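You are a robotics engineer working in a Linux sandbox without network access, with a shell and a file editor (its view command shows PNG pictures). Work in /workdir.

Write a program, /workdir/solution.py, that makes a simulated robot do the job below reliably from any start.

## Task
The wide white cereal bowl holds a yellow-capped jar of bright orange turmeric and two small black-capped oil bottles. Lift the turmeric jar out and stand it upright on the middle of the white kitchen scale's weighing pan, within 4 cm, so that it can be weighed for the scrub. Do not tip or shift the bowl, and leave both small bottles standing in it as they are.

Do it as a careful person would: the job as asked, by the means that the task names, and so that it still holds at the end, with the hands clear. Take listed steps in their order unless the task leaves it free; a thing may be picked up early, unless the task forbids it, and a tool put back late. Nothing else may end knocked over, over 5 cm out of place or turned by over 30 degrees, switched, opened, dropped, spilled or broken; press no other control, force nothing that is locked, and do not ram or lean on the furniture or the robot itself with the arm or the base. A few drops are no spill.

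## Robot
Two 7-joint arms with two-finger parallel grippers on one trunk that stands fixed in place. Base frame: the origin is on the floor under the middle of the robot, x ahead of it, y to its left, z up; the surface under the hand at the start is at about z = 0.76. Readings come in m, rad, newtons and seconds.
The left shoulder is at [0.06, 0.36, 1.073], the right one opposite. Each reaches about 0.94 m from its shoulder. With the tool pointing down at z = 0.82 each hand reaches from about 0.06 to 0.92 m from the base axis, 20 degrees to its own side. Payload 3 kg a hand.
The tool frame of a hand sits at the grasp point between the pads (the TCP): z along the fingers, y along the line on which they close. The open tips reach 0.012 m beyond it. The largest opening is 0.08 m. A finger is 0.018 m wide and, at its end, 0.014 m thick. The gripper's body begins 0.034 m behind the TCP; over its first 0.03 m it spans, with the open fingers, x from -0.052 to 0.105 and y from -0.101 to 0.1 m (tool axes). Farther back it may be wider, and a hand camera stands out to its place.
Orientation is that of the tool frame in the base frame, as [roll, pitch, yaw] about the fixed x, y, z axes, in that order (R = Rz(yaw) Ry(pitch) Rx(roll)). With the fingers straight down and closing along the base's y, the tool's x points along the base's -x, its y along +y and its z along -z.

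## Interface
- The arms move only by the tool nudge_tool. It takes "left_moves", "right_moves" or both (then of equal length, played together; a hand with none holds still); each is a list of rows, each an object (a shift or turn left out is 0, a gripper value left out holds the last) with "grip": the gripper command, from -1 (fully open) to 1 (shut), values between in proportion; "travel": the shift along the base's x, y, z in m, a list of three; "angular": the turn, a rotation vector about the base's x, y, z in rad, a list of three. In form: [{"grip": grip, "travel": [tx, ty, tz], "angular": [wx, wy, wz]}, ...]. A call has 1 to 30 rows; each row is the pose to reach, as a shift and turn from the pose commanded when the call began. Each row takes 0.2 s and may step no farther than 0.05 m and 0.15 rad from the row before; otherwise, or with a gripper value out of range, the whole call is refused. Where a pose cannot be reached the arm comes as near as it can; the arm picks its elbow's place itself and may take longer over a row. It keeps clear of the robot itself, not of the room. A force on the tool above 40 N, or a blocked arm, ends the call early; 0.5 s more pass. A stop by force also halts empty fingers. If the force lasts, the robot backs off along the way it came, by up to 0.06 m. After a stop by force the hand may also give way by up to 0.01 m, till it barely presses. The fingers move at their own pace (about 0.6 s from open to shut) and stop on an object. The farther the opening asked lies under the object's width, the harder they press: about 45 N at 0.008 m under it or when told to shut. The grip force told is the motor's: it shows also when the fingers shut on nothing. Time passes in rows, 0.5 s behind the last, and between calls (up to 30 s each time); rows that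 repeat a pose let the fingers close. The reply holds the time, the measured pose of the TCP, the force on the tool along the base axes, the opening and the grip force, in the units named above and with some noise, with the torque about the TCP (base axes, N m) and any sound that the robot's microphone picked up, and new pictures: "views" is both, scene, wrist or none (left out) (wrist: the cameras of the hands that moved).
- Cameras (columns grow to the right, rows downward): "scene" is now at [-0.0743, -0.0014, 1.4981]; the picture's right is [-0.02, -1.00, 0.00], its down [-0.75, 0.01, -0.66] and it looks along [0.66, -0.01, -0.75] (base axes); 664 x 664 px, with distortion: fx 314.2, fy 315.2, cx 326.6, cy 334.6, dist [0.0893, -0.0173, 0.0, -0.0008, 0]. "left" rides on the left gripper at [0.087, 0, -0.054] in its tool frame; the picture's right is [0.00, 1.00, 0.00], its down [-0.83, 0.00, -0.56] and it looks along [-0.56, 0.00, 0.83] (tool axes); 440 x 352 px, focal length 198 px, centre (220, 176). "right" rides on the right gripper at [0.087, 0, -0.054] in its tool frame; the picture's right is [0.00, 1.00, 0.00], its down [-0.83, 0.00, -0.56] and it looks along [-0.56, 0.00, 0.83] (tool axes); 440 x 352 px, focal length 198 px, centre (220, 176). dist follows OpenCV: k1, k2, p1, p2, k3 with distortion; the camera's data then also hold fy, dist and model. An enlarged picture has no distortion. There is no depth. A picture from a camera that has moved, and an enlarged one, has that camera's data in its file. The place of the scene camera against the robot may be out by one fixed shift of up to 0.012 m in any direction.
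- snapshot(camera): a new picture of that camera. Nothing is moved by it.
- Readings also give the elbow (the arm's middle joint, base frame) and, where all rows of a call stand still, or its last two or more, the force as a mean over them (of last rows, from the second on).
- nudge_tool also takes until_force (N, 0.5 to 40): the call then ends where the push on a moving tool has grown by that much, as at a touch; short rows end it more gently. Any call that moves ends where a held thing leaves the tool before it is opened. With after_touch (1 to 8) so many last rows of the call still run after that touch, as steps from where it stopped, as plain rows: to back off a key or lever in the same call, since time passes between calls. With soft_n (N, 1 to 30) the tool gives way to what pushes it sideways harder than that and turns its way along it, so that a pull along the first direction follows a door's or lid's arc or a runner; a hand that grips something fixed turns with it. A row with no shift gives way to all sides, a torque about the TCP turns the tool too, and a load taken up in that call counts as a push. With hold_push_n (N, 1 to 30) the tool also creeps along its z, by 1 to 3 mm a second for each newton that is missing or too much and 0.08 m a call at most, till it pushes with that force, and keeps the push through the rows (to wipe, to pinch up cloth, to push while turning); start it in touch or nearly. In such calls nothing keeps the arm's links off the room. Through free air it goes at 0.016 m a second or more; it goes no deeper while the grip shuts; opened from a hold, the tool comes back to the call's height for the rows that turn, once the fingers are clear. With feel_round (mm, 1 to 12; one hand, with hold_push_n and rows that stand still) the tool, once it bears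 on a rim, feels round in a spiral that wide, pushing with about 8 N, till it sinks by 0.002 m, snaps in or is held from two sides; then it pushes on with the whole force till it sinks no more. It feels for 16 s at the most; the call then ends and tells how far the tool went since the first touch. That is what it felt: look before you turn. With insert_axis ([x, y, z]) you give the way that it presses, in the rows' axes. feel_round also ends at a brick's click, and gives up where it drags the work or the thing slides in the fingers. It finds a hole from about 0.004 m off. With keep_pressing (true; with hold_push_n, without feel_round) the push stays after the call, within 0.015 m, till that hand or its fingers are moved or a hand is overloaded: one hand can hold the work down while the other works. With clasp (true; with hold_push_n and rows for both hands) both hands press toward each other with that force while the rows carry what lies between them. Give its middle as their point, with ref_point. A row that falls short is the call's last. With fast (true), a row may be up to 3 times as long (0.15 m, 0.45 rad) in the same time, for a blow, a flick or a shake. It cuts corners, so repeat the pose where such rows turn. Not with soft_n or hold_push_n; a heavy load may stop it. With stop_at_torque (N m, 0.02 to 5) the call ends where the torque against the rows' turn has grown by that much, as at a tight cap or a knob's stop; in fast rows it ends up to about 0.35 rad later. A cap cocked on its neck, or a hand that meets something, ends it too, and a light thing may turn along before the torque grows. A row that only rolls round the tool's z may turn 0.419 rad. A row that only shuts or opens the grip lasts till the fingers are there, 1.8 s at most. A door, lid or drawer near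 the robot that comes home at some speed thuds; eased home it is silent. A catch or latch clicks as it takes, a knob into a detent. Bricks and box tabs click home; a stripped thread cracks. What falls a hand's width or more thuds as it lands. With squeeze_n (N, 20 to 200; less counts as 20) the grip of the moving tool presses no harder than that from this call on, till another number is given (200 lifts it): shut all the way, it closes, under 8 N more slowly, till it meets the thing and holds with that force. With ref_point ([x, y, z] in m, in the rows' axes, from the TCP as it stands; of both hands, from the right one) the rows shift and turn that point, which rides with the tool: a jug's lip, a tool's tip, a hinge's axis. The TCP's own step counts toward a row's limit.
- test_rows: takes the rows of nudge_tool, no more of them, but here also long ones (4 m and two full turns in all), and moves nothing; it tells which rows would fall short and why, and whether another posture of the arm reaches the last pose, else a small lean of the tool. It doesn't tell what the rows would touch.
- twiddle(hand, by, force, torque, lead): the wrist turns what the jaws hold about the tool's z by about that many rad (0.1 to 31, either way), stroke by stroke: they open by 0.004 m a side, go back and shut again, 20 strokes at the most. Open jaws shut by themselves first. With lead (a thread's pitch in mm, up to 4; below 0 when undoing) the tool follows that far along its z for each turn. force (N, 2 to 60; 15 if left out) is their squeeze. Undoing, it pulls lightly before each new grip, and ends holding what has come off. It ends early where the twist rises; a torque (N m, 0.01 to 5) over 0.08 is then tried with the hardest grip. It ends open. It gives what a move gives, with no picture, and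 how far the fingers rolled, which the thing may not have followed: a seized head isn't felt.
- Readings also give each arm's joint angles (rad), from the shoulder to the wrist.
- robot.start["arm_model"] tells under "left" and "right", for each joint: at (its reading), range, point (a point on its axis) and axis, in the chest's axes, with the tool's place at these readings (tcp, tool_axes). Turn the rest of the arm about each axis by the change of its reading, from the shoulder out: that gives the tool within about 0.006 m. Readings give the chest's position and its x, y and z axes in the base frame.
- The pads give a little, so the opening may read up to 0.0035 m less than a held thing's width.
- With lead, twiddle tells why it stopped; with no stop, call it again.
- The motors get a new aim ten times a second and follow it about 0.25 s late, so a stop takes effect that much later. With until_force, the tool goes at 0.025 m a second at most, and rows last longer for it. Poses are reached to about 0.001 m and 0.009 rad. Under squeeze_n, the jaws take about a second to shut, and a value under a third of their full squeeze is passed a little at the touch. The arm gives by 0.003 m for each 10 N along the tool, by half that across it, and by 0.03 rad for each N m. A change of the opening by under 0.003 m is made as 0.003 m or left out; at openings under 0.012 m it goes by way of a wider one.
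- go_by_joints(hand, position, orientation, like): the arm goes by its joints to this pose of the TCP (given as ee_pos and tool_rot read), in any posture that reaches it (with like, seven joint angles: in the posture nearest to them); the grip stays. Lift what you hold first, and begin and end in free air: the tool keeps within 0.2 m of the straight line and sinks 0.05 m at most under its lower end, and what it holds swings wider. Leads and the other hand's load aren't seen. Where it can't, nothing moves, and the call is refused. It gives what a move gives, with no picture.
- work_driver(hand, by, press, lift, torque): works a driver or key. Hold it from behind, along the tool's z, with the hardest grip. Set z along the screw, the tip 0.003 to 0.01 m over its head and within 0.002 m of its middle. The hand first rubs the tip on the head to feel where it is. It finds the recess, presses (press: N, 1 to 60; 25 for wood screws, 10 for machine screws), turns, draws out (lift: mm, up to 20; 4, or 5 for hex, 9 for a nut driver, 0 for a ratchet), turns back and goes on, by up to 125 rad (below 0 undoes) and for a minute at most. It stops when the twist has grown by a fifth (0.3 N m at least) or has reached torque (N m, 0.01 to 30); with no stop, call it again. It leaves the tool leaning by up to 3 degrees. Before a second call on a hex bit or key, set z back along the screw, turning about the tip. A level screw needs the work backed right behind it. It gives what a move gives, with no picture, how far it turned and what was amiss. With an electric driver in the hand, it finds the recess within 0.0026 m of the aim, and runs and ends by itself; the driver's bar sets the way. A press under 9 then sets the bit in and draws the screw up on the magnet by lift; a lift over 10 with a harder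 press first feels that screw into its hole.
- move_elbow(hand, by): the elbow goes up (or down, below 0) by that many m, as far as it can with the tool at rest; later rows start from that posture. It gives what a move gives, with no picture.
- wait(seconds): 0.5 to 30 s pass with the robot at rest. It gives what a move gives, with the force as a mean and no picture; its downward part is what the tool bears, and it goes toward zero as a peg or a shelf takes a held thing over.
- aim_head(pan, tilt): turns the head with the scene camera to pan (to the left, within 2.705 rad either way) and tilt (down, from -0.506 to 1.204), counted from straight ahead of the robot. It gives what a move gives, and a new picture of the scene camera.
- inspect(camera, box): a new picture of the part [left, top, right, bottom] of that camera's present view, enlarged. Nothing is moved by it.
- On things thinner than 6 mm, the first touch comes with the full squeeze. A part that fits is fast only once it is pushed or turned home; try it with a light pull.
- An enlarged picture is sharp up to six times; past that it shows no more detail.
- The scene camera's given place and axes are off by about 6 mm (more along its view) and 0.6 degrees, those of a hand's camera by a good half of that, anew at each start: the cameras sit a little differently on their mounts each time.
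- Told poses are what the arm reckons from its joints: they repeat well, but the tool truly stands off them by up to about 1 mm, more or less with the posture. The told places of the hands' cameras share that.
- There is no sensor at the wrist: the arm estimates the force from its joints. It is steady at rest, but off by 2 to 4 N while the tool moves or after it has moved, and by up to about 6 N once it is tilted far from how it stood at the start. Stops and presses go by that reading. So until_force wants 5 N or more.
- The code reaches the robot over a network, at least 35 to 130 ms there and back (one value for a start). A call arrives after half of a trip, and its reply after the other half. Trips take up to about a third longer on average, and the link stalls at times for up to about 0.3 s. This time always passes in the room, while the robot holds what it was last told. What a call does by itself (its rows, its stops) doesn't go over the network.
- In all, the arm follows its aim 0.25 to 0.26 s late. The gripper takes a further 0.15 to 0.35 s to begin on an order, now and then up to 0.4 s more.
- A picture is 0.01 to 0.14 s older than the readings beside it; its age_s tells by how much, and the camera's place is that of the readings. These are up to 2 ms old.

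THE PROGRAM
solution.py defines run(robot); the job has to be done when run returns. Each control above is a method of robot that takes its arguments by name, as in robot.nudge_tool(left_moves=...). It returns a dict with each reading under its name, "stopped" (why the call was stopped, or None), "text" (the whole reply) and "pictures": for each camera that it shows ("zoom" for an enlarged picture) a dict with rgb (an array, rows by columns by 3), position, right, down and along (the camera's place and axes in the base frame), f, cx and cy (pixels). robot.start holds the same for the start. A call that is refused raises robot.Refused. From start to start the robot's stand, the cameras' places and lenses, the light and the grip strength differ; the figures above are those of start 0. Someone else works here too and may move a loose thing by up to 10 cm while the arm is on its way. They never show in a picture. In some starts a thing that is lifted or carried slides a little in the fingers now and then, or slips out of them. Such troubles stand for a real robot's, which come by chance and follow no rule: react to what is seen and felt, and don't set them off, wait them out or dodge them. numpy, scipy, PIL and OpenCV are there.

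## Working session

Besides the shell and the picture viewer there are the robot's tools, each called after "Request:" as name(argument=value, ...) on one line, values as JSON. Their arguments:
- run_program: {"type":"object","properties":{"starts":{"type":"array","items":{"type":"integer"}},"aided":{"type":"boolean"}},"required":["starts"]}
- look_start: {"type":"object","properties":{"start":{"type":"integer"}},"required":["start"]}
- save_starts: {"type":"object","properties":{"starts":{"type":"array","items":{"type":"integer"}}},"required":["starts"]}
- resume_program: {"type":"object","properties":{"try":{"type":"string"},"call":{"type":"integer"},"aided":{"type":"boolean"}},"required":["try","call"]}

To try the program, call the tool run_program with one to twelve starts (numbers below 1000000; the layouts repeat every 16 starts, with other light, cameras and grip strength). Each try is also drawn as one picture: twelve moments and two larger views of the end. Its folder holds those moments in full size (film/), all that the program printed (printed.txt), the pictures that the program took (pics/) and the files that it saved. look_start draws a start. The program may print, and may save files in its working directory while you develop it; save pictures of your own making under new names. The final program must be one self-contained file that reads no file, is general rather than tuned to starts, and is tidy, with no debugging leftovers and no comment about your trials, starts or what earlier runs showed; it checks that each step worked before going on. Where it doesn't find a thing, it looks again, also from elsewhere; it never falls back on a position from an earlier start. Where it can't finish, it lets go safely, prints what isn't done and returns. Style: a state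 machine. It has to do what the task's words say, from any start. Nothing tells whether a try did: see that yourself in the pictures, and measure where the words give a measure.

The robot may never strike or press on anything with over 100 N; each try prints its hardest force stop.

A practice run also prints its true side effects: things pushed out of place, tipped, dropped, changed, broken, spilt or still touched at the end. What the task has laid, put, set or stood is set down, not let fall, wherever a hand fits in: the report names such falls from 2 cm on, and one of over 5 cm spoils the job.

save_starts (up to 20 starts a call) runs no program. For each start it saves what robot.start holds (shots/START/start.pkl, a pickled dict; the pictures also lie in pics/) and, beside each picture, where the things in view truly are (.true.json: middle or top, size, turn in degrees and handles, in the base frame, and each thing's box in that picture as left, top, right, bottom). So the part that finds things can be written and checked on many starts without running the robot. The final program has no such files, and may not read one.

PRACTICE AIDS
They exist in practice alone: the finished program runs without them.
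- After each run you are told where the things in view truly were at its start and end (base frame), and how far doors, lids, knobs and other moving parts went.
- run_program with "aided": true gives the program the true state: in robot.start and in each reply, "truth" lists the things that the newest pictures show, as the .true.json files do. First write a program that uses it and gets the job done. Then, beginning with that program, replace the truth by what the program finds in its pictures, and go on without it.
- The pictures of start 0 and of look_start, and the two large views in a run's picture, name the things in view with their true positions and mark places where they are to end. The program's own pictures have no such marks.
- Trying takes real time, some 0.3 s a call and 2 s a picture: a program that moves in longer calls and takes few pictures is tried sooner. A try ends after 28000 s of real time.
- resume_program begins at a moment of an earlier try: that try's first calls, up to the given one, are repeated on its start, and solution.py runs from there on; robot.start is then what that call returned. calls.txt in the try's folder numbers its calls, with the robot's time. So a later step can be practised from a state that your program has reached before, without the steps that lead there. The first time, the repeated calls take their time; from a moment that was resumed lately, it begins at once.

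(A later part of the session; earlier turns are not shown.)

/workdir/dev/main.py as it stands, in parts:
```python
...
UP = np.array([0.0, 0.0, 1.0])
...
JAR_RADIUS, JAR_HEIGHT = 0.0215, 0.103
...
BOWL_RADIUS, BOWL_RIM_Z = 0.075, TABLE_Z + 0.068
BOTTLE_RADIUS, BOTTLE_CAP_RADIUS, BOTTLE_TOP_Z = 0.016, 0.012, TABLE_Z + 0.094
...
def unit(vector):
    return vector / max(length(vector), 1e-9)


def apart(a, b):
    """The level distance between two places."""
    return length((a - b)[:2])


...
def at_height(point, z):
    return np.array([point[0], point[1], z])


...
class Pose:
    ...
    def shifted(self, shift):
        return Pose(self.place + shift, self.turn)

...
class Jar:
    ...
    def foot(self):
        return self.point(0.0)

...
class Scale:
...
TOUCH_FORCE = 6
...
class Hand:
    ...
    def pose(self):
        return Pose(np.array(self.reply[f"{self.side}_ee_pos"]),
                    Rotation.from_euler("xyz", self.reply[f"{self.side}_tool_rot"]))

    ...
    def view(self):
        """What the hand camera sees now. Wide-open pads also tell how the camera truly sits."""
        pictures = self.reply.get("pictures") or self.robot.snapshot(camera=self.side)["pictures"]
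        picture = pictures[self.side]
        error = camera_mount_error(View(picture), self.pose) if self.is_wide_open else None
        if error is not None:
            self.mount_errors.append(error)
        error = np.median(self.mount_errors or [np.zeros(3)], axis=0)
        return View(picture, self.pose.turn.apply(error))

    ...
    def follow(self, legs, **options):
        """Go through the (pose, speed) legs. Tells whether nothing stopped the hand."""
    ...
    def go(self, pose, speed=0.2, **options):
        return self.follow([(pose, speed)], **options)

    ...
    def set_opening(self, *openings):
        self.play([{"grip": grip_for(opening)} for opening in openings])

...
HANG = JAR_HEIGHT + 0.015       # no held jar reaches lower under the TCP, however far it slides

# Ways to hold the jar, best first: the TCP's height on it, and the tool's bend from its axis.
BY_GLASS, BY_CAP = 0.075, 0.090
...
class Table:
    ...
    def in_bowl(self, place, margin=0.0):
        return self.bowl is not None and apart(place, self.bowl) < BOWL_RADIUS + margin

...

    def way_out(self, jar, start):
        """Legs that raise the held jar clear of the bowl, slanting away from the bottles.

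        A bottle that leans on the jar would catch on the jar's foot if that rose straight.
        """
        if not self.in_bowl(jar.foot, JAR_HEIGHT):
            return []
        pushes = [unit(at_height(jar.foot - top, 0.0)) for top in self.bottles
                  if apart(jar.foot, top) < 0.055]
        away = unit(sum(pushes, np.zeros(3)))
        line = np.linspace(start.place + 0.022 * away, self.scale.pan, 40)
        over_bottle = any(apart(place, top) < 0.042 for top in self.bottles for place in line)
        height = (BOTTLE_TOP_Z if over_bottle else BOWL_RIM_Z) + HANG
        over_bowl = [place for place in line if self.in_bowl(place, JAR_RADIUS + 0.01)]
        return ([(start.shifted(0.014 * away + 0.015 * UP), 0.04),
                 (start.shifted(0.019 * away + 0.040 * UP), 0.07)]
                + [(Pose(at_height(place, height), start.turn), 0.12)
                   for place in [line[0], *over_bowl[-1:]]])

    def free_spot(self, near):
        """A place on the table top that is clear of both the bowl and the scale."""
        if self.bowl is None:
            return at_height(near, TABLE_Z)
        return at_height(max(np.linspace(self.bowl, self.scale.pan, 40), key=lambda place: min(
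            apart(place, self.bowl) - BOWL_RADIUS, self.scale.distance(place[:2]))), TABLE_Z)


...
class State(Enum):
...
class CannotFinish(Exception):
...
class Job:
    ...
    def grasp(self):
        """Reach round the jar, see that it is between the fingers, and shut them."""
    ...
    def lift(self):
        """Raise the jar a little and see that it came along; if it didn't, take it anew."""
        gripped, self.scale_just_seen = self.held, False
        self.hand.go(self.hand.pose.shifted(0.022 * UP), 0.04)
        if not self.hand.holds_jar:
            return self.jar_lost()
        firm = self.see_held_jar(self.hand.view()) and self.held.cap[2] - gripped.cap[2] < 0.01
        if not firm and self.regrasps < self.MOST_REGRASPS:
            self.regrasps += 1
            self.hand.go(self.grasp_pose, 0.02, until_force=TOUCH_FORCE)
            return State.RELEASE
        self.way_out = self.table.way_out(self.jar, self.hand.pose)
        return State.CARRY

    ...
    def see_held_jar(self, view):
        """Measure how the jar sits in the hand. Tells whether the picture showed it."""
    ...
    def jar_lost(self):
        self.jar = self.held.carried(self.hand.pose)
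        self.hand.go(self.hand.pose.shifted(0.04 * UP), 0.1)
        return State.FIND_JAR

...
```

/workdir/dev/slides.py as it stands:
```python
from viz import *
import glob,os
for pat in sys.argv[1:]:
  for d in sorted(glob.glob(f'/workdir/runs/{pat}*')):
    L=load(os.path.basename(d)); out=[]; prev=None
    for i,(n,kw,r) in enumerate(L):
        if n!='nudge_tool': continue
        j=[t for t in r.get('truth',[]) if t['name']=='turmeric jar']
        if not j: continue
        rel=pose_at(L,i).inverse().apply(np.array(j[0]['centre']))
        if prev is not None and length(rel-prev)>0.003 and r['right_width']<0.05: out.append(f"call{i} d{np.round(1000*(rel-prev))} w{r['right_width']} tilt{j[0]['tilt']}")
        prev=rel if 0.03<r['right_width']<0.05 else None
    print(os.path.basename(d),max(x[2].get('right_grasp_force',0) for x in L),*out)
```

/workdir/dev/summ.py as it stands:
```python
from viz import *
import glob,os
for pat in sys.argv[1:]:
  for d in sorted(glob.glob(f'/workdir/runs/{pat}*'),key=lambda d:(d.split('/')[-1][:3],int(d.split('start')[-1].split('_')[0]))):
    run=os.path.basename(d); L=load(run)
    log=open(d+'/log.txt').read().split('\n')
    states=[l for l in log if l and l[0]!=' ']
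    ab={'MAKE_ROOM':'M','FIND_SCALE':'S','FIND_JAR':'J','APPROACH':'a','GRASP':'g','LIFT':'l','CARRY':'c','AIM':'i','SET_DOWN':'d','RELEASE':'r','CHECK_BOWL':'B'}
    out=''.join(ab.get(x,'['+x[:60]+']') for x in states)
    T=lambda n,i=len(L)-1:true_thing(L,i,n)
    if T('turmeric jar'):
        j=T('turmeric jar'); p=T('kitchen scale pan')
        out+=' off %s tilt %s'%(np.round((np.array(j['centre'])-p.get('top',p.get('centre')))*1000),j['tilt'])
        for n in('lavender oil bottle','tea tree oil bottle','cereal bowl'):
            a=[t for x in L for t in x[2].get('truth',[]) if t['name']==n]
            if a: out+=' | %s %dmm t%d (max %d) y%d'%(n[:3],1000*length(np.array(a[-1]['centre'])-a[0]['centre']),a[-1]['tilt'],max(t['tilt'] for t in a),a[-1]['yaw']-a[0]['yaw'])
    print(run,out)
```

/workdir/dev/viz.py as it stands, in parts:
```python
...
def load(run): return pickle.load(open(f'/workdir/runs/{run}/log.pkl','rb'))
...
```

```bash
cd /workdir && python - <<'EOF'
s=open('dev/main.py').read()
a='''        pictures = self.reply.get("pictures") or self.robot.snapshot(camera=self.side)["pictures"]
        picture = pictures[self.side]
'''
b='''        picture = ((self.reply.get("pictures") or {}).get(self.side)
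                   or self.robot.snapshot(camera=self.side)["pictures"][self.side])
'''
assert a in s
open('dev/main.py','w').write(s.replace(a,b))
EOF
cat > dev/faults.py <<'EOF'


def once(job,name,f,nth=1):
    orig=getattr(job,name); n=[0]
    def g():
        n[0]+=1
        if n[0]==nth:
            r=f()
            if r is not None: return r
        return orig()
    setattr(job,name,g)
def drop(job,legs,shift=None,turn=None):
    def f():
        H=job.hand; L=job.way_out[:legs]; job.way_out=[]
        if L: H.follow(L)
        if shift is not None:
            H.go(Pose(at_height(job.table.bowl+shift,H.pose.place[2]),H.pose.turn))
            H.go(Pose(at_height(H.pose.place,shift[2]),Rotation.from_rotvec(turn or [0,0,0])*H.pose.turn))
        H.set_opening(0.055); H.set_opening(0.055,0.055)
        return job.jar_lost()
    once(job,'carry',f)
def scale_off(job,state,d):
    def f(): job.table.scale=Scale(job.table.scale.pan+[*d,0],job.table.scale.yaw)
    once(job,state,f)
def bowl_off(job,d):
    def f():
        d3=np.array([*d,0]); job.jar=Jar(job.jar.cap+d3,job.jar.axis); job.table.bowl=job.table.bowl+d3; job.table.bottles=[b+d3 for b in job.table.bottles]
    once(job,'approach',f)
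def give_up(job):
    def f(): raise CannotFinish('test')
    once(job,'aim',f)
def prepare(job):
    key=tuple(job.robot.start['left_ee_pos']); code=PLAN.get(key)
    print('FAULT',code)
    if code: exec(code,globals(),{'job':job})
EOF
cat > dev/mk.py <<'EOF'
import sys,pickle
plan={}
for a in sys.argv[1:]:
    n,c=a.split(':',1); plan[tuple(pickle.load(open(f'/workdir/shots/{n}/start.pkl','rb'))['left_ee_pos'])]=c
r=lambda f:open('/workdir/dev/'+f).read()
open('/workdir/solution.py','w').write(r('main.py')+r('hook.py')+r('faults.py')+f'\nPLAN={plan!r}\n')
EOF
python dev/mk.py '30:drop(job,0)' '31:drop(job,1)' '32:drop(job,2)' '33:drop(job,4,[0.03,-0.15,0.86])' '34:drop(job,4,[0.0,-0.17,0.85],[0.6,0,0])' '35:scale_off(job,"carry",[-0.07,0.07])' '36:scale_off(job,"carry",[0.03,-0.09]);bowl_off(job,[0.06,-0.06])' '37:give_up(job)' && python -c "import solution"
```

```text
(no output)
```

Request:
run_program(starts=[30,31,32,33,34,35,36,37], aided=true)

```text
start 30: the program ran to its end; ended at 59 s after 39 calls; force stops 0; side effects: tea tree oil tipped; tea tree oil was pushed out of place; picture: runs/016_start30/film.png
truly, at the start (base frame, m): turmeric jar middle [0.53, 0.133, 0.82], turned -90.0 degrees; kitchen scale pan top [0.743, -0.125, 0.778], turned -90.0 degrees; cereal bowl middle [0.53, 0.15, 0.794], turned -90.0 degrees; lavender oil bottle middle [0.539, 0.168, 0.809], turned -87.0 degrees; tea tree oil bottle middle [0.508, 0.162, 0.812], turned -95.0 degrees; lid middle [0.531, 0.136, 0.864], turned -90.0 degrees; lid middle [0.539, 0.168, 0.843], turned -87.0 degrees; lid middle [0.508, 0.163, 0.846], turned -95.0 degrees; kitchen scale tare button middle [0.639, -0.18, 0.779], slid to -0.0 (shut 0.0, open 0.002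); kitchen scale middle [0.725, -0.125, 0.769], turned -90.0 degrees; mixing spatula middle [0.72, 0.175, 0.762], turned -12.0 degrees; medium measuring spoon middle [0.759, 0.1, 0.766], turned 7.0 degrees; large measuring spoon middle [0.765, 0.308, 0.769], turned 20.0 degrees; small measuring spoon middle [0.741, 0.051, 0.765], turned -2.0 degrees; quilted glass jar middle [0.761, 0.401, 0.811], turned -90.0 degrees; honey bottle middle [0.766, 0.491, 0.788], turned -66.0 degrees
truly, at the end (base frame, m): turmeric jar middle [0.744, -0.126, 0.828], turned -107.0 degrees; kitchen scale pan top [0.743, -0.125, 0.778], turned -90.0 degrees; cereal bowl middle [0.53, 0.15, 0.794], turned -90.0 degrees; lavender oil bottle middle [0.541, 0.167, 0.808], turned -89.0 degrees; tea tree oil bottle middle [0.509, 0.18, 0.805], turned -107.0 degrees; lid middle [0.541, 0.167, 0.842], turned -89.0 degrees; lid middle [0.509, 0.204, 0.83], turned -107.0 degrees; mixing spatula middle [0.72, 0.175, 0.762], turned -12.0 degrees; vanilla cap middle [0.71, 0.695, 0.858], turned -78.0 degrees; medium measuring spoon middle [0.759, 0.1, 0.766], turned 7.0 degrees; large measuring spoon middle [0.765, 0.308, 0.769], turned 20.0 degrees; small measuring spoon middle [0.741, 0.051, 0.765], turned -2.0 degrees; quilted glass jar middle [0.761, 0.401, 0.811], turned -90.0 degrees; vanilla extract bottle middle [0.71, 0.695, 0.811], turned -78.0 degrees
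truly, parts that move: kitchen scale tare button slides from 0 (shut) to 2 (open) mm: -0 at the start, -0 to -0 on the way, -0 at the end
FAULT drop(job,0)
Done: the turmeric jar stands on the middle of the scale's pan.

start 31: the program ran to its end; ended at 76 s after 54 calls; force stops 0; side effects: none; picture: runs/016_start31/film.png
truly, at the start (base frame, m): turmeric jar middle [0.53, 0.134, 0.82], turned -90.0 degrees; kitchen scale pan top [0.743, -0.125, 0.778], turned -90.0 degrees; cereal bowl middle [0.53, 0.15, 0.794], turned -90.0 degrees; lavender oil bottle middle [0.539, 0.169, 0.809], turned -87.0 degrees; tea tree oil bottle middle [0.508, 0.163, 0.812], turned -95.0 degrees; lid middle [0.531, 0.136, 0.864], turned -90.0 degrees; lid middle [0.539, 0.168, 0.843], turned -87.0 degrees; lid middle [0.508, 0.163, 0.846], turned -95.0 degrees; kitchen scale tare button middle [0.639, -0.18, 0.779], slid to -0.0 (shut 0.0, open 0.002); kitchen scale middle [0.725, -0.125, 0.769], turned -90.0 degrees; mixing spatula middle [0.72, 0.175, 0.762], turned -12.0 degrees; medium measuring spoon middle [0.759, 0.1, 0.766], turned 7.0 degrees; large measuring spoon middle [0.765, 0.308, 0.769], turned 20.0 degrees; quilted glass jar middle [0.761, 0.401, 0.811], turned -90.0 degrees; small measuring spoon middle [0.741, 0.051, 0.765], turned -2.0 degrees; honey bottle middle [0.766, 0.491, 0.788], turned -66.0 degrees
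truly, at the end (base frame, m): turmeric jar middle [0.74, -0.127, 0.828], turned -101.0 degrees; kitchen scale pan top [0.743, -0.125, 0.778], turned -90.0 degrees; cereal bowl middle [0.53, 0.15, 0.794], turned -90.0 degrees; lavender oil bottle middle [0.538, 0.178, 0.81], turned -92.0 degrees; tea tree oil bottle middle [0.508, 0.168, 0.81], turned -98.0 degrees; lid middle [0.505, 0.177, 0.843], turned -98.0 degrees; lid middle [0.534, 0.189, 0.842], turned -92.0 degrees; mixing spatula middle [0.72, 0.175, 0.762], turned -12.0 degrees; medium measuring spoon middle [0.759, 0.1, 0.766], turned 7.0 degrees; large measuring spoon middle [0.765, 0.308, 0.769], turned 20.0 degrees; quilted glass jar middle [0.761, 0.401, 0.811], turned -90.0 degrees; small measuring spoon middle [0.741, 0.051, 0.765], turned -2.0 degrees; vanilla extract bottle middle [0.71, 0.695, 0.811], turned -78.0 degrees
truly, parts that move: kitchen scale tare button slides from 0 (shut) to 2 (open) mm: -0 at the start, -0 to -0 on the way, -0 at the end
FAULT drop(job,1)
Done: the turmeric jar stands on the middle of the scale's pan.

start 32: the program ran to its end; ended at 81 s after 56 calls; force stops 0; side effects: lavender oil tipped; tea tree oil tipped; tea tree oil was pushed out of place; lavender oil was pushed out of place; picture: runs/016_start32/film.png
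truly, at the start (base frame, m): turmeric jar middle [0.53, 0.083, 0.82], turned -90.0 degrees; kitchen scale pan top [0.743, -0.175, 0.778], turned -90.0 degrees; cereal bowl middle [0.53, 0.1, 0.794], turned -90.0 degrees; lavender oil bottle middle [0.539, 0.118, 0.809], turned -87.0 degrees; tea tree oil bottle middle [0.508, 0.112, 0.812], turned -95.0 degrees; lid middle [0.531, 0.086, 0.864], turned -90.0 degrees; lid middle [0.539, 0.118, 0.843], turned -87.0 degrees; lid middle [0.508, 0.113, 0.846], turned -95.0 degrees; kitchen scale tare button middle [0.639, -0.23, 0.779], slid to -0.0 (shut 0.0, open 0.002); mixing spatula middle [0.72, 0.125, 0.762], turned -12.0 degrees; quilted glass jar middle [0.761, 0.351, 0.811], turned -90.0 degrees; large measuring spoon middle [0.765, 0.258, 0.769], turned 20.0 degrees; medium measuring spoon middle [0.759, 0.05, 0.766], turned 7.0 degrees; small measuring spoon middle [0.741, 0.001, 0.765], turned -2.0 degrees; honey bottle middle [0.766, 0.441, 0.788], turned -66.0 degrees; kitchen scale middle [0.725, -0.175, 0.769], turned -90.0 degrees
truly, at the end (base frame, m): turmeric jar middle [0.741, -0.177, 0.828], turned -105.0 degrees; kitchen scale pan top [0.743, -0.175, 0.778], turned -90.0 degrees; cereal bowl middle [0.53, 0.1, 0.794], turned -90.0 degrees; lavender oil bottle middle [0.534, 0.14, 0.807], turned -106.0 degrees; tea tree oil bottle middle [0.505, 0.127, 0.805], turned -96.0 degrees; lid middle [0.53, 0.161, 0.834], turned -106.0 degrees; lid middle [0.502, 0.15, 0.831], turned -96.0 degrees; mixing spatula middle [0.72, 0.125, 0.762], turned -12.0 degrees; vanilla cap middle [0.71, 0.645, 0.858], turned -78.0 degrees; medium measuring spoon middle [0.759, 0.05, 0.766], turned 7.0 degrees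; large measuring spoon middle [0.765, 0.258, 0.769], turned 20.0 degrees; quilted glass jar middle [0.761, 0.351, 0.811], turned -90.0 degrees; small measuring spoon middle [0.741, 0.001, 0.765], turned -2.0 degrees; vanilla extract bottle middle [0.71, 0.645, 0.811], turned -78.0 degrees
truly, parts that move: kitchen scale tare button slides from 0 (shut) to 2 (open) mm: -0 at the start, -0 to -0 on the way, -0 at the end; second window handle turns from 0 (shut) to 90 (open) degrees: 0 at the start, 0 to 0 on the way, 0 at the end
FAULT drop(job,2)
Done: the turmeric jar stands on the middle of the scale's pan.

start 33: the program ran to its end; ended at 40 s after 34 calls; force stops 0; side effects: turmeric tipped; picture: runs/016_start33/film.png
truly, at the start (base frame, m): turmeric jar middle [0.48, 0.133, 0.82], turned -90.0 degrees; kitchen scale pan top [0.693, -0.125, 0.778], turned -90.0 degrees; cereal bowl middle [0.48, 0.15, 0.794], turned -90.0 degrees; lavender oil bottle middle [0.489, 0.168, 0.809], turned -87.0 degrees; tea tree oil bottle middle [0.458, 0.162, 0.812], turned -95.0 degrees; lid middle [0.481, 0.136, 0.864], turned -90.0 degrees; lid middle [0.489, 0.168, 0.843], turned -87.0 degrees; lid middle [0.458, 0.163, 0.846], turned -95.0 degrees; mixing spatula middle [0.67, 0.175, 0.762], turned -12.0 degrees; large measuring spoon middle [0.715, 0.308, 0.769], turned 20.0 degrees; quilted glass jar middle [0.711, 0.401, 0.811], turned -90.0 degrees; kitchen scale tare button middle [0.589, -0.18, 0.779], slid to -0.0 (shut 0.0, open 0.002); medium measuring spoon middle [0.709, 0.1, 0.766], turned 7.0 degrees; small measuring spoon middle [0.691, 0.051, 0.765], turned -2.0 degrees; kitchen scale middle [0.675, -0.125, 0.769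], turned -90.0 degrees; honey bottle middle [0.716, 0.491, 0.788], turned -66.0 degrees
truly, at the end (base frame, m): turmeric jar middle [0.52, -0.071, 0.782], turned -179.0 degrees; kitchen scale pan top [0.693, -0.125, 0.778], turned -90.0 degrees; cereal bowl middle [0.48, 0.15, 0.794], turned -90.0 degrees; lavender oil bottle middle [0.49, 0.167, 0.808], turned -86.0 degrees; tea tree oil bottle middle [0.461, 0.156, 0.808], turned -98.0 degrees; lid middle [0.521, -0.116, 0.782], turned -179.0 degrees; lid middle [0.46, 0.156, 0.843], turned -98.0 degrees; lid middle [0.49, 0.165, 0.843], turned -86.0 degrees; kitchen scale tare button middle [0.589, -0.18, 0.779], slid to -0.0 (shut 0.0, open 0.002); kitchen scale middle [0.675, -0.125, 0.769], turned -90.0 degrees; small measuring spoon middle [0.691, 0.051, 0.765], turned -2.0 degrees; vanilla cap middle [0.66, 0.695, 0.858], turned -78.0 degrees; medium measuring spoon middle [0.709, 0.1, 0.766], turned 7.0 degrees; mixing spatula middle [0.67, 0.175, 0.762], turned -12.0 degrees; vanilla extract bottle middle [0.66, 0.695, 0.811], turned -78.0 degrees; metal screw band middle [0.685, 0.598, 0.768], turned -60.0 degrees
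truly, parts that move: kitchen scale tare button slides from 0 (shut) to 2 (open) mm: -0 at the start, -0 to -0 on the way, -0 at the end
FAULT drop(job,4,[0.03,-0.15,0.86])
Not done: the jar was not seen standing on the pan's middle: there is no room for the fingers round the jar

start 34: the program ran to its end; ended at 56 s after 38 calls; force stops 0; side effects: turmeric tipped; picture: runs/016_start34/film.png
truly, at the start (base frame, m): turmeric jar middle [0.53, 0.133, 0.82], turned -90.0 degrees; kitchen scale pan top [0.743, -0.125, 0.778], turned -90.0 degrees; cereal bowl middle [0.53, 0.15, 0.794], turned -90.0 degrees; lavender oil bottle middle [0.539, 0.168, 0.809], turned -87.0 degrees; tea tree oil bottle middle [0.508, 0.162, 0.812], turned -95.0 degrees; lid middle [0.531, 0.136, 0.864], turned -90.0 degrees; lid middle [0.508, 0.163, 0.846], turned -95.0 degrees; lid middle [0.539, 0.168, 0.843], turned -87.0 degrees; kitchen scale tare button middle [0.639, -0.18, 0.779], slid to -0.0 (shut 0.0, open 0.002); kitchen scale middle [0.725, -0.125, 0.769], turned -90.0 degrees; mixing spatula middle [0.72, 0.175, 0.762], turned -12.0 degrees; small measuring spoon middle [0.741, 0.051, 0.765], turned -2.0 degrees; medium measuring spoon middle [0.759, 0.1, 0.766], turned 7.0 degrees; large measuring spoon middle [0.765, 0.308, 0.769], turned 20.0 degrees; quilted glass jar middle [0.761, 0.401, 0.811], turned -90.0 degrees
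truly, at the end (base frame, m): turmeric jar middle [0.539, -0.058, 0.782], turned 180.0 degrees; kitchen scale pan top [0.743, -0.125, 0.778], turned -90.0 degrees; cereal bowl middle [0.53, 0.15, 0.794], turned -90.0 degrees; lavender oil bottle middle [0.541, 0.167, 0.808], turned -82.0 degrees; tea tree oil bottle middle [0.511, 0.157, 0.808], turned -100.0 degrees; lid middle [0.511, 0.157, 0.842], turned -100.0 degrees; lid middle [0.539, -0.102, 0.782], turned 180.0 degrees; lid middle [0.541, 0.167, 0.843], turned -82.0 degrees; kitchen scale tare button middle [0.639, -0.18, 0.779], slid to -0.0 (shut 0.0, open 0.002); kitchen scale middle [0.725, -0.125, 0.769], turned -90.0 degrees; small measuring spoon middle [0.741, 0.051, 0.765], turned -2.0 degrees; medium measuring spoon middle [0.759, 0.1, 0.766], turned 7.0 degrees; vanilla cap middle [0.71, 0.695, 0.858], turned -78.0 degrees; mixing spatula middle [0.72, 0.175, 0.762], turned -12.0 degrees; vanilla extract bottle middle [0.71, 0.695, 0.811], turned -78.0 degrees
truly, parts that move: kitchen scale tare button slides from 0 (shut) to 2 (open) mm: -0 at the start, -0 to -0 on the way, -0 at the end
FAULT drop(job,4,[0.0,-0.17,0.85],[0.6,0,0])
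Not done: the jar was not seen standing on the pan's middle: there is no room for the fingers round the jar

start 35: the program ran to its end; ended at 46 s after 34 calls; force stops 0; side effects: none; picture: runs/016_start35/film.png
truly, at the start (base frame, m): turmeric jar middle [0.53, 0.083, 0.82], turned -90.0 degrees; kitchen scale pan top [0.743, -0.175, 0.778], turned -90.0 degrees; cereal bowl middle [0.53, 0.1, 0.794], turned -90.0 degrees; lavender oil bottle middle [0.539, 0.118, 0.809], turned -87.0 degrees; tea tree oil bottle middle [0.508, 0.112, 0.812], turned -95.0 degrees; kitchen scale tare button middle [0.639, -0.23, 0.779], slid to -0.0 (shut 0.0, open 0.002); lid middle [0.531, 0.086, 0.864], turned -90.0 degrees; lid middle [0.539, 0.118, 0.843], turned -87.0 degrees; lid middle [0.508, 0.113, 0.846], turned -95.0 degrees; kitchen scale middle [0.725, -0.175, 0.769], turned -90.0 degrees; quilted glass jar middle [0.761, 0.351, 0.811], turned -90.0 degrees; mixing spatula middle [0.72, 0.125, 0.762], turned -12.0 degrees; large measuring spoon middle [0.765, 0.258, 0.769], turned 20.0 degrees; small measuring spoon middle [0.741, 0.001, 0.765], turned -2.0 degrees; honey bottle middle [0.766, 0.441, 0.788], turned -66.0 degrees; medium measuring spoon middle [0.759, 0.05, 0.766], turned 7.0 degrees
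truly, at the end (base frame, m): turmeric jar middle [0.744, -0.178, 0.828], turned -105.0 degrees; kitchen scale pan top [0.743, -0.175, 0.778], turned -90.0 degrees; cereal bowl middle [0.53, 0.1, 0.794], turned -90.0 degrees; lavender oil bottle middle [0.54, 0.117, 0.808], turned -86.0 degrees; tea tree oil bottle middle [0.51, 0.106, 0.808], turned -96.0 degrees; lid middle [0.51, 0.105, 0.843], turned -96.0 degrees; lid middle [0.54, 0.115, 0.843], turned -86.0 degrees; mixing spatula middle [0.72, 0.125, 0.762], turned -12.0 degrees; vanilla cap middle [0.71, 0.645, 0.858], turned -78.0 degrees; medium measuring spoon middle [0.759, 0.05, 0.766], turned 7.0 degrees; large measuring spoon middle [0.765, 0.258, 0.769], turned 20.0 degrees; quilted glass jar middle [0.761, 0.351, 0.811], turned -90.0 degrees; small measuring spoon middle [0.741, 0.001, 0.765], turned -2.0 degrees; vanilla extract bottle middle [0.71, 0.645, 0.811], turned -78.0 degrees
truly, parts that move: kitchen scale tare button slides from 0 (shut) to 2 (open) mm: -0 at the start, -0 to -0 on the way, -0 at the end
FAULT scale_off(job,"carry",[-0.07,0.07])
Done: the turmeric jar stands on the middle of the scale's pan.

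start 36: the program ran to its end; ended at 91 s after 63 calls; force stops 0; side effects: none; picture: runs/016_start36/film.png
truly, at the start (base frame, m): turmeric jar middle [0.48, 0.134, 0.82], turned -90.0 degrees; kitchen scale pan top [0.693, -0.125, 0.778], turned -90.0 degrees; cereal bowl middle [0.48, 0.15, 0.794], turned -90.0 degrees; lavender oil bottle middle [0.489, 0.169, 0.809], turned -87.0 degrees; tea tree oil bottle middle [0.458, 0.163, 0.812], turned -95.0 degrees; lid middle [0.489, 0.168, 0.843], turned -87.0 degrees; lid middle [0.481, 0.136, 0.864], turned -90.0 degrees; lid middle [0.458, 0.163, 0.846], turned -95.0 degrees; mixing spatula middle [0.67, 0.175, 0.762], turned -12.0 degrees; kitchen scale tare button middle [0.589, -0.18, 0.779], slid to -0.0 (shut 0.0, open 0.002); quilted glass jar middle [0.711, 0.401, 0.811], turned -90.0 degrees; large measuring spoon middle [0.715, 0.308, 0.769], turned 20.0 degrees; medium measuring spoon middle [0.709, 0.1, 0.766], turned 7.0 degrees; kitchen scale middle [0.675, -0.125, 0.769], turned -90.0 degrees; honey bottle middle [0.716, 0.491, 0.788], turned -66.0 degrees; small measuring spoon middle [0.691, 0.051, 0.765], turned -2.0 degrees
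truly, at the end (base frame, m): turmeric jar middle [0.695, -0.129, 0.828], turned -99.0 degrees; kitchen scale pan top [0.693, -0.125, 0.778], turned -90.0 degrees; cereal bowl middle [0.48, 0.15, 0.794], turned -90.0 degrees; lavender oil bottle middle [0.491, 0.167, 0.808], turned -83.0 degrees; tea tree oil bottle middle [0.461, 0.157, 0.808], turned -95.0 degrees; lid middle [0.461, 0.157, 0.843], turned -95.0 degrees; lid middle [0.491, 0.167, 0.843], turned -83.0 degrees; mixing spatula middle [0.67, 0.175, 0.762], turned -12.0 degrees; medium measuring spoon middle [0.709, 0.1, 0.766], turned 7.0 degrees; vanilla extract bottle middle [0.66, 0.695, 0.811], turned -78.0 degrees; small measuring spoon middle [0.691, 0.051, 0.765], turned -2.0 degrees; large measuring spoon middle [0.715, 0.308, 0.769], turned 20.0 degrees; quilted glass jar middle [0.711, 0.401, 0.811], turned -90.0 degrees; metal screw band middle [0.685, 0.599, 0.768], turned -60.0 degrees; honey bottle middle [0.716, 0.491, 0.788], turned -66.0 degrees; flat metal lid middle [0.685, 0.598, 0.761], turned -76.0 degrees
truly, parts that move: kitchen scale tare button slides from 0 (shut) to 2 (open) mm: -0 at the start, -0 to -0 on the way, -0 at the end
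FAULT scale_off(job,"carry",[0.03,-0.09]);bowl_off(job,[0.06,-0.06])
Done: the turmeric jar stands on the middle of the scale's pan.

start 37: the program ran to its end; ended at 37 s after 19 calls; force stops 0; side effects: none; picture: runs/016_start37/film.png
truly, at the start (base frame, m): turmeric jar middle [0.53, 0.133, 0.82], turned -90.0 degrees; kitchen scale pan top [0.743, -0.125, 0.778], turned -90.0 degrees; cereal bowl middle [0.53, 0.15, 0.794], turned -90.0 degrees; lavender oil bottle middle [0.539, 0.168, 0.809], turned -87.0 degrees; tea tree oil bottle middle [0.508, 0.162, 0.812], turned -95.0 degrees; lid middle [0.531, 0.136, 0.864], turned -90.0 degrees; lid middle [0.539, 0.168, 0.843], turned -87.0 degrees; lid middle [0.508, 0.163, 0.846], turned -95.0 degrees; kitchen scale tare button middle [0.639, -0.18, 0.779], slid to -0.0 (shut 0.0, open 0.002); kitchen scale middle [0.725, -0.125, 0.769], turned -90.0 degrees; quilted glass jar middle [0.761, 0.401, 0.811], turned -90.0 degrees; mixing spatula middle [0.72, 0.175, 0.762], turned -12.0 degrees; large measuring spoon middle [0.765, 0.308, 0.769], turned 20.0 degrees; honey bottle middle [0.766, 0.491, 0.788], turned -66.0 degrees; medium measuring spoon middle [0.759, 0.1, 0.766], turned 7.0 degrees; small measuring spoon middle [0.741, 0.051, 0.765], turned -2.0 degrees
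truly, at the end (base frame, m): turmeric jar middle [0.623, 0.026, 0.81], turned -81.0 degrees; kitchen scale pan top [0.743, -0.125, 0.778], turned -90.0 degrees; cereal bowl middle [0.53, 0.15, 0.794], turned -90.0 degrees; lavender oil bottle middle [0.54, 0.167, 0.808], turned -85.0 degrees; tea tree oil bottle middle [0.51, 0.156, 0.809], turned -96.0 degrees; lid middle [0.623, 0.026, 0.854], turned -81.0 degrees; lid middle [0.54, 0.165, 0.843], turned -85.0 degrees; lid middle [0.511, 0.154, 0.843], turned -96.0 degrees; small measuring spoon middle [0.741, 0.051, 0.765], turned -2.0 degrees; medium measuring spoon middle [0.759, 0.1, 0.766], turned 7.0 degrees; kitchen scale middle [0.725, -0.125, 0.769], turned -90.0 degrees; kitchen scale tare button middle [0.639, -0.18, 0.779], slid to -0.0 (shut 0.0, open 0.002); mixing spatula middle [0.72, 0.175, 0.762], turned -12.0 degrees; vanilla cap middle [0.71, 0.695, 0.858], turned -78.0 degrees; large measuring spoon middle [0.765, 0.308, 0.769], turned 20.0 degrees; vanilla extract bottle middle [0.71, 0.695, 0.811], turned -78.0 degrees
truly, parts that move: kitchen scale tare button slides from 0 (shut) to 2 (open) mm: -0 at the start, -0 to -0 on the way, -0 at the end
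FAULT give_up(job)
Not done: the jar was not seen standing on the pan's middle: test
```

```bash
cd /workdir/dev && python summ.py 016; python slides.py 016
```

```text
016_start30 MSJaglJaglcidrJB[END []] off [ 1. -1. 50.] tilt 0 | lav 2mm t0 (max 5) y-2 | tea 19mm t43 (max 43) y-12 | cer 0mm t0 (max 0) y0
016_start31 MSJaglrJaglJaglcidrJB[END []] off [-3. -2. 50.] tilt 0 | lav 9mm t20 (max 20) y-5 | tea 5mm t16 (max 16) y-3 | cer 0mm t0 (max 0) y0
016_start32 MSJaglJJaglrJaglcidrJB[END []] off [-2. -2. 50.] tilt 0 | lav 22mm t37 (max 38) y-19 | tea 16mm t42 (max 43) y-1 | cer 0mm t0 (max 0) y0
016_start33 MSJaglJJa[END ["the jar was not seen standing on the pan's middle: the] off [-173.   54.    4.] tilt 90 | lav 1mm t3 (max 3) y1 | tea 7mm t1 (max 2) y-3 | cer 0mm t0 (max 0) y0
016_start34 MSJaglrJaglJJa[END ["the jar was not seen standing on the pan's middle: the] off [-204.   67.    4.] tilt 90 | lav 2mm t0 (max 2) y5 | tea 7mm t0 (max 7) y-5 | cer 0mm t0 (max 0) y0
016_start35 MSJaglciScidrJB[END []] off [ 1. -3. 50.] tilt 0 | lav 1mm t3 (max 3) y1 | tea 7mm t1 (max 1) y-1 | cer 0mm t0 (max 0) y0
016_start36 MSJaJJaglrJaglrJaglcicidrJB[END []] off [ 2. -4. 50.] tilt 0 | lav 3mm t0 (max 4) y4 | tea 7mm t0 (max 7) y0 | cer 0mm t0 (max 0) y0
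016_start37 MSJaglcr[END ["the jar was not seen standing on the pan's middle: tes] off [-120.  151.   32.] tilt 0 | lav 1mm t3 (max 3) y2 | tea 7mm t3 (max 3) y-1 | cer 0mm t0 (max 0) y0
016_start30 43.3
016_start31 35.3 call11 d[-1. -0. 24.] w0.0387 tilt2
016_start32 39.9 call28 d[-9. -1. 14.] w0.0381 tilt39 call44 d[-3. -0.  3.] w0.0413 tilt4
016_start33 39.3
016_start34 31.1 call11 d[-0.  1. 21.] w0.0386 tilt8
016_start35 31.4 call13 d[-1. -0.  3.] w0.0412 tilt3
016_start36 44.7 call19 d[-1. -1. 24.] w0.0385 tilt6 call33 d[ 1.  0. 22.] w0.039 tilt8
016_start37 39.2
```

```bash
cd /workdir; grep -v snapshot runs/016_start30/log.txt | cut -c1-140 | sed -n 11,50p; echo ====; grep -v snapshot runs/016_start36/log.txt | cut -c1-130 | sed -n '/^LIFT/,/^FIND/p' | head -40; echo ===;  grep -v snapshot runs/016_start31/log.txt | cut -c1-130 | grep -v "^    jar\|held" | sed -n 12,70p
```

```text
GRASP
   8 17.0 [0.5302, 0.1356, 0.845] 0.066 0.1  
   10 18.9 [0.5302, 0.1357, 0.845] 0.042 42.9  
    held [-0.001  0.001 -0.018] [-0.019 -0.013 -1.   ] pan [ 0.743 -0.125  0.778]
LIFT
   11 20.2 [0.53, 0.1349, 0.868] 0.042 43.3  
      true jar [0.53  0.133 0.842] tilt 3 rel [ 0.    -0.002 -0.026]
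    held [-0.003  0.001 -0.016] [-0.043 -0.016 -0.999] pan [ 0.743 -0.125  0.778]
   13 21.7 [0.5301, 0.135, 0.868] 0.055 0.0  
      true jar [0.532 0.135 0.819] tilt 4 rel [ 0.002  0.    -0.049]
      MOVED lavender oil bottle [-0.001  0.002  0.   ] yaw -88.0 tilt 4
   14 22.7 [0.5301, 0.1349, 0.8679] 0.055 0.1  
   15 23.9 [0.5302, 0.1354, 0.9077] 0.055 0.0  
FIND_JAR
   16 25.2 [0.5301, 0.1355, 0.9078] 0.08 0.1  
   17 27.4 [0.493, 0.197, 0.985] 0.08 0.1  
    jar [0.532 0.139 0.868] [0. 0. 1.] bowl [0.53  0.149 0.828] [0.507 0.162 0.854] [0.533 0.172 0.854]
APPROACH
   19 29.2 [0.4925, 0.1975, 0.9853] 0.066 0.0  
   20 31.2 [0.5316, 0.1388, 0.909] 0.066 0.0  
    jar [0.533 0.138 0.863] [0.031 0.041 0.999] bowl [0.53  0.149 0.828] [0.507 0.162 0.854] [0.533 0.172 0.854]
GRASP
   22 34.6 [0.5321, 0.1374, 0.8443] 0.066 0.0  
   24 36.7 [0.5321, 0.1372, 0.8437] 0.0423 43.2  
    held [-0.003 -0.001 -0.018] [-0.06  -0.056 -0.997] pan [ 0.743 -0.125  0.778]
LIFT
   25 37.9 [0.5319, 0.1369, 0.866] 0.0423 42.7  
      true jar [0.532 0.135 0.841] tilt 4 rel [ 0.    -0.002 -0.025]
      MOVED lavender oil bottle [ 0.004 -0.003 -0.001] yaw -89.0 tilt 2
      MOVED tea tree oil bottle [ 0.001  0.018 -0.007] yaw -105.0 tilt 43
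    held [-0.004 -0.001 -0.017] [-0.059 -0.052 -0.997] pan [ 0.743 -0.125  0.778]
CARRY
   27 42.5 [0.7443, -0.1281, 0.8958] 0.0423 43.2  
      true jar [ 0.745 -0.128  0.871] tilt 1 rel [ 0.001  0.    -0.025]
AIM
    held [-0.004 -0.    -0.016] [-0.075 -0.054 -0.996] pan [ 0.743 -0.124  0.778]
SET_DOWN
   29 44.3 [0.7432, -0.1271, 0.8707] 0.0423 42.9  
      true jar [ 0.744 -0.127  0.846] tilt 1 rel [ 0.001  0.    -0.025]
   30 46.4 [0.7434, -0.1268, 0.8527] 0.0423 43.1 stopped in row 7 (right hand): the force on the tool changed by as muc 
====
LIFT
   19 27.5 [0.4815, 0.1358, 0.8679] 0.0385 28.9  
      true jar [0.482 0.135 0.819] tilt 6 rel [ 0.001 -0.001 -0.049]
      MOVED tea tree oil bottle [ 0.001  0.    -0.002] yaw -92.0 tilt 6
   21 28.8 [0.4814, 0.1357, 0.8679] 0.0384 44.1 stopped in row 2 (right hand): the force on the tool changed by as muc 
    held [-0.003  0.     0.004] [-0.073  0.01  -0.997] pan [ 0.695 -0.125  0.778]
RELEASE
   22 31.2 [0.4814, 0.1358, 0.8679] 0.0664 0.1  
   23 32.8 [0.4812, 0.1353, 0.9277] 0.0664 0.0  
FIND_JAR
LIFT
   33 46.7 [0.4822, 0.1382, 0.8668] 0.039 32.7  
      MOVED lavender oil bottle [0.001 0.001 0.   ] yaw -84.0 tilt 4
   35 48.0 [0.4818, 0.1384, 0.8665] 0.039 43.8 stopped in row 2 (right hand): the force on the tool changed by as muc 
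    held [-0.002  0.     0.002] [-0.095 -0.013 -0.995] pan [ 0.695 -0.125  0.778]
RELEASE
   36 50.4 [0.4818, 0.1383, 0.8663] 0.066 0.1  
   37 52.2 [0.4819, 0.1373, 0.9269] 0.066 0.0  
FIND_JAR
LIFT
   47 65.7 [0.4816, 0.1396, 0.8664] 0.0413 44.1  
      true jar [0.482 0.136 0.842] tilt 8 rel [ 0.    -0.004 -0.024]
      MOVED lavender oil bottle [ 0.002 -0.003 -0.001] yaw -83.0 tilt 1
      MOVED tea tree oil bottle [ 0.002 -0.002 -0.001] yaw -94.0 tilt 5
    held [-0.006  0.    -0.017] [-0.146 -0.008 -0.989] pan [ 0.695 -0.125  0.778]
CARRY
   49 70.5 [0.7249, -0.2183, 0.8963] 0.0413 44.1  
      true jar [ 0.725 -0.218  0.871] tilt 1 rel [ 0.     0.    -0.025]
      MOVED tea tree oil bottle [ 0.    -0.004 -0.001] yaw -95.0 tilt 0
AIM
    held [-0.006  0.    -0.016] [-0.154 -0.015 -0.988] pan [ 0.69  -0.119  0.778]
CARRY
   51 72.5 [0.6904, -0.1222, 0.896] 0.0413 44.0  
      true jar [ 0.69  -0.122  0.871] tilt 1 rel [-0.     0.    -0.025]
AIM
    held [-0.006  0.    -0.017] [-0.15  -0.009 -0.989] pan [ 0.694 -0.126  0.778]
SET_DOWN
   53 74.3 [0.6952, -0.1298, 0.8691] 0.0413 44.7  
      true jar [ 0.695 -0.13   0.844] tilt 0 rel [-0.    -0.    -0.025]
   54 76.2 [0.6955, -0.1299, 0.8529] 0.0413 44.5 stopped in row 7 (right hand): the force on the tool changed by as muc 
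===
LIFT
   11 18.9 [0.5311, 0.1347, 0.8681] 0.0387 23.1  
   13 20.2 [0.5314, 0.1349, 0.868] 0.0384 34.0 stopped in row 3 (right hand): the force on the tool changed by as muc 
RELEASE
   14 22.4 [0.5313, 0.1348, 0.8679] 0.0657 0.0  
   15 23.9 [0.5311, 0.1345, 0.9275] 0.0657 0.1  
FIND_JAR
   16 25.1 [0.5311, 0.1345, 0.9277] 0.0797 0.1  
   17 27.2 [0.4956, 0.197, 0.9853] 0.0797 0.0  
APPROACH
   19 29.0 [0.4956, 0.1968, 0.9854] 0.0657 0.0  
   20 31.1 [0.5311, 0.1371, 0.9135] 0.0657 0.1  
GRASP
   22 34.6 [0.5302, 0.1355, 0.8437] 0.0657 0.0  
   24 36.7 [0.5305, 0.1359, 0.8446] 0.0415 34.8  
LIFT
   25 37.8 [0.5308, 0.1351, 0.8664] 0.0415 34.9  
      true jar [0.532 0.134 0.841] tilt 2 rel [ 0.001 -0.001 -0.025]
   27 39.2 [0.5342, 0.1225, 0.881] 0.0415 35.3  
      true jar [0.535 0.121 0.855] tilt 2 rel [ 0.001 -0.002 -0.026]
      MOVED lavender oil bottle [ 0.002 -0.002  0.   ] yaw -87.0 tilt 3
      MOVED tea tree oil bottle [ 0.003 -0.007 -0.003] yaw -97.0 tilt 7
   28 40.3 [0.5336, 0.1222, 0.8818] 0.0555 0.0  
      true jar [0.535 0.136 0.819] tilt 5 rel [ 0.001  0.014 -0.063]
      MOVED lavender oil bottle [-0.001  0.004  0.001] yaw -92.0 tilt 6
      MOVED tea tree oil bottle [-0.001  0.006  0.001] yaw -96.0 tilt 3
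   29 41.3 [0.5336, 0.1222, 0.8816] 0.0555 0.1  
   30 42.5 [0.5344, 0.1226, 0.9218] 0.0555 0.0  
FIND_JAR
   31 44.0 [0.5336, 0.122, 0.9213] 0.08 0.0  
   32 46.0 [0.4974, 0.1846, 0.9852] 0.08 0.1  
APPROACH
   34 47.5 [0.4971, 0.1848, 0.9854] 0.066 0.1  
   35 49.5 [0.5341, 0.1379, 0.9118] 0.066 0.2  
GRASP
   37 52.8 [0.5346, 0.1389, 0.8448] 0.066 0.0  
   39 54.7 [0.5347, 0.1388, 0.8448] 0.0415 34.9  
LIFT
   40 55.8 [0.5351, 0.1384, 0.8664] 0.0415 34.6  
      true jar [0.535 0.135 0.841] tilt 5 rel [-0.    -0.003 -0.025]
      MOVED lavender oil bottle [-0.002  0.007  0.   ] yaw -92.0 tilt 20
      MOVED tea tree oil bottle [-0.002  0.006  0.   ] yaw -98.0 tilt 16
CARRY
   42 60.1 [0.7424, -0.1266, 0.8966] 0.0412 34.6  
      true jar [ 0.744 -0.127  0.87 ] tilt 4 rel [ 0.002 -0.    -0.027]
AIM
SET_DOWN
   44 61.8 [0.7436, -0.1244, 0.8721] 0.0412 34.3  
      true jar [ 0.744 -0.128  0.845] tilt 2 rel [ 0.    -0.004 -0.027]
   45 63.6 [0.7432, -0.1247, 0.8556] 0.0412 34.2 stopped in row 6 (right hand): the force on the tool changed by as muc 
      true jar [ 0.744 -0.128  0.828] tilt 2 rel [ 0.001 -0.003 -0.028]
RELEASE
   47 66.7 [0.7431, -0.1246, 0.8556] 0.0663 0.0  
      true jar [ 0.74  -0.127  0.828] tilt 0 rel [-0.003 -0.002 -0.028]
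   48 68.3 [0.7429, -0.1267, 0.9154] 0.0663 0.0  
FIND_JAR
   49 69.5 [0.7429, -0.1268, 0.9156] 0.08 0.0  
   50 71.0 [0.7371, -0.0582, 0.9853] 0.08 0.1  
CHECK_BOWL
```

```bash
cd /workdir && python - <<'EOF'
s=open('dev/main.py').read()
def rep(a,b):
    global s
    assert s.count(a)==1,a
    s=s.replace(a,b)
a=s.index('    def way_out(self'); b=s.index('    def free_spot(')
s=s[:a]+'''    def away_from_bottles(self, jar):
        """The level direction that takes the jar off the bottles beside it; zero if none is."""
        pushes = [unit(at_height(jar.foot - top, 0.0)) for top in self.bottles
                  if apart(jar.foot, top) < 0.06]
        return unit(sum(pushes, np.zeros(3)))

    def over_the_rim(self, start):
        """Legs that raise the held jar high enough, and take it past the bowl toward the scale."""
        line = np.linspace(start.place, self.scale.pan, 40)
        over_bowl = [place for place in line if self.in_bowl(place, JAR_RADIUS + 0.01)]
        over_bottle = any(apart(place, top) < 0.042 for top in self.bottles for place in line)
        height = (BOTTLE_TOP_Z if over_bottle else BOWL_RIM_Z) + HANG
        return [(Pose(at_height(place, height), start.turn), 0.12)
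                for place in [start.place, *over_bowl[-1:]]]

'''+s[b:]
rep('''# Ways to hold''','''# The way up, as (off the bottles, up, speed) from the grasp. The bottles lean on the jar, so a
# jar that rose straight would drag them over or catch their caps with its foot.
LIFT_OFF = ((0.004, 0.006, 0.02), (0.005, 0.022, 0.04))
RISE = ((0.014, 0.037, 0.04), (0.019, 0.062, 0.07), (0.022, 0.085, 0.1))

# Ways to hold''')
rep('''        self.hand.go(self.hand.pose.shifted(0.022 * UP), 0.04)
''','''        away = self.table.away_from_bottles(self.jar)
        lift_off, rise = ([(self.hand.pose.shifted(off * away + up * UP), speed)
                           for off, up, speed in way] for way in (LIFT_OFF, RISE))
        self.hand.follow(lift_off)
''')
rep("self.way_out = self.table.way_out(self.jar, self.hand.pose)","self.way_out = rise + self.table.over_the_rim(rise[-1][0])")
open('dev/main.py','w').write(s)
EOF
cat >> dev/faults.py <<'EOF'
def cycles(job,profile,n=8):
    global LIFT_OFF
    LIFT_OFF=[(a/1000,h/1000,0.02 if h<10 else 0.04) for a,h in profile]
    job.MOST_VISITS=60; job.MOST_REGRASPS=20; orig=job.carry; k=[0]; out=[]
    def tilts():
        T={t['name']:t for t in job.robot.snapshot(camera='right')['truth']+job.hand.reply.get('truth',[])}
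        return [T.get(n,{}).get('tilt',-1) for n in('turmeric jar','lavender oil bottle','tea tree oil bottle')]
    def g():
        k[0]+=1; H=job.hand; t=tilts(); out.append('L%d/%d/%d'%tuple(t))
        if k[0]>n or max(t[1:])>25:
            open('cyc.txt','w').write(str(profile)+' '+' '.join(out)+'\n'); job.carry=orig; return orig()
        H.set_opening(*[H.opening+0.005]*2,0.0)
        out.append('d%d/%d/%d'%tuple(tilts()))
        if not H.holds_jar: return job.jar_lost()
        job.see_held_jar(H.view())
        H.go(job.grasp_pose,0.02,until_force=TOUCH_FORCE)
        return State.RELEASE
    job.carry=g
EOF
A='cycles(job,[(0,22)])'; B='cycles(job,[(4,6),(5,22)])'; C='cycles(job,[(4,6),(9,22)])'; D='cycles(job,[(2.5,3),(3,22)])'
python dev/mk.py "38:$A" "39:$A" "40:$B" "41:$B" "42:$C" "43:$C" "44:$D" "45:$D" && python -c "import solution"
```

```text
(no output)
```

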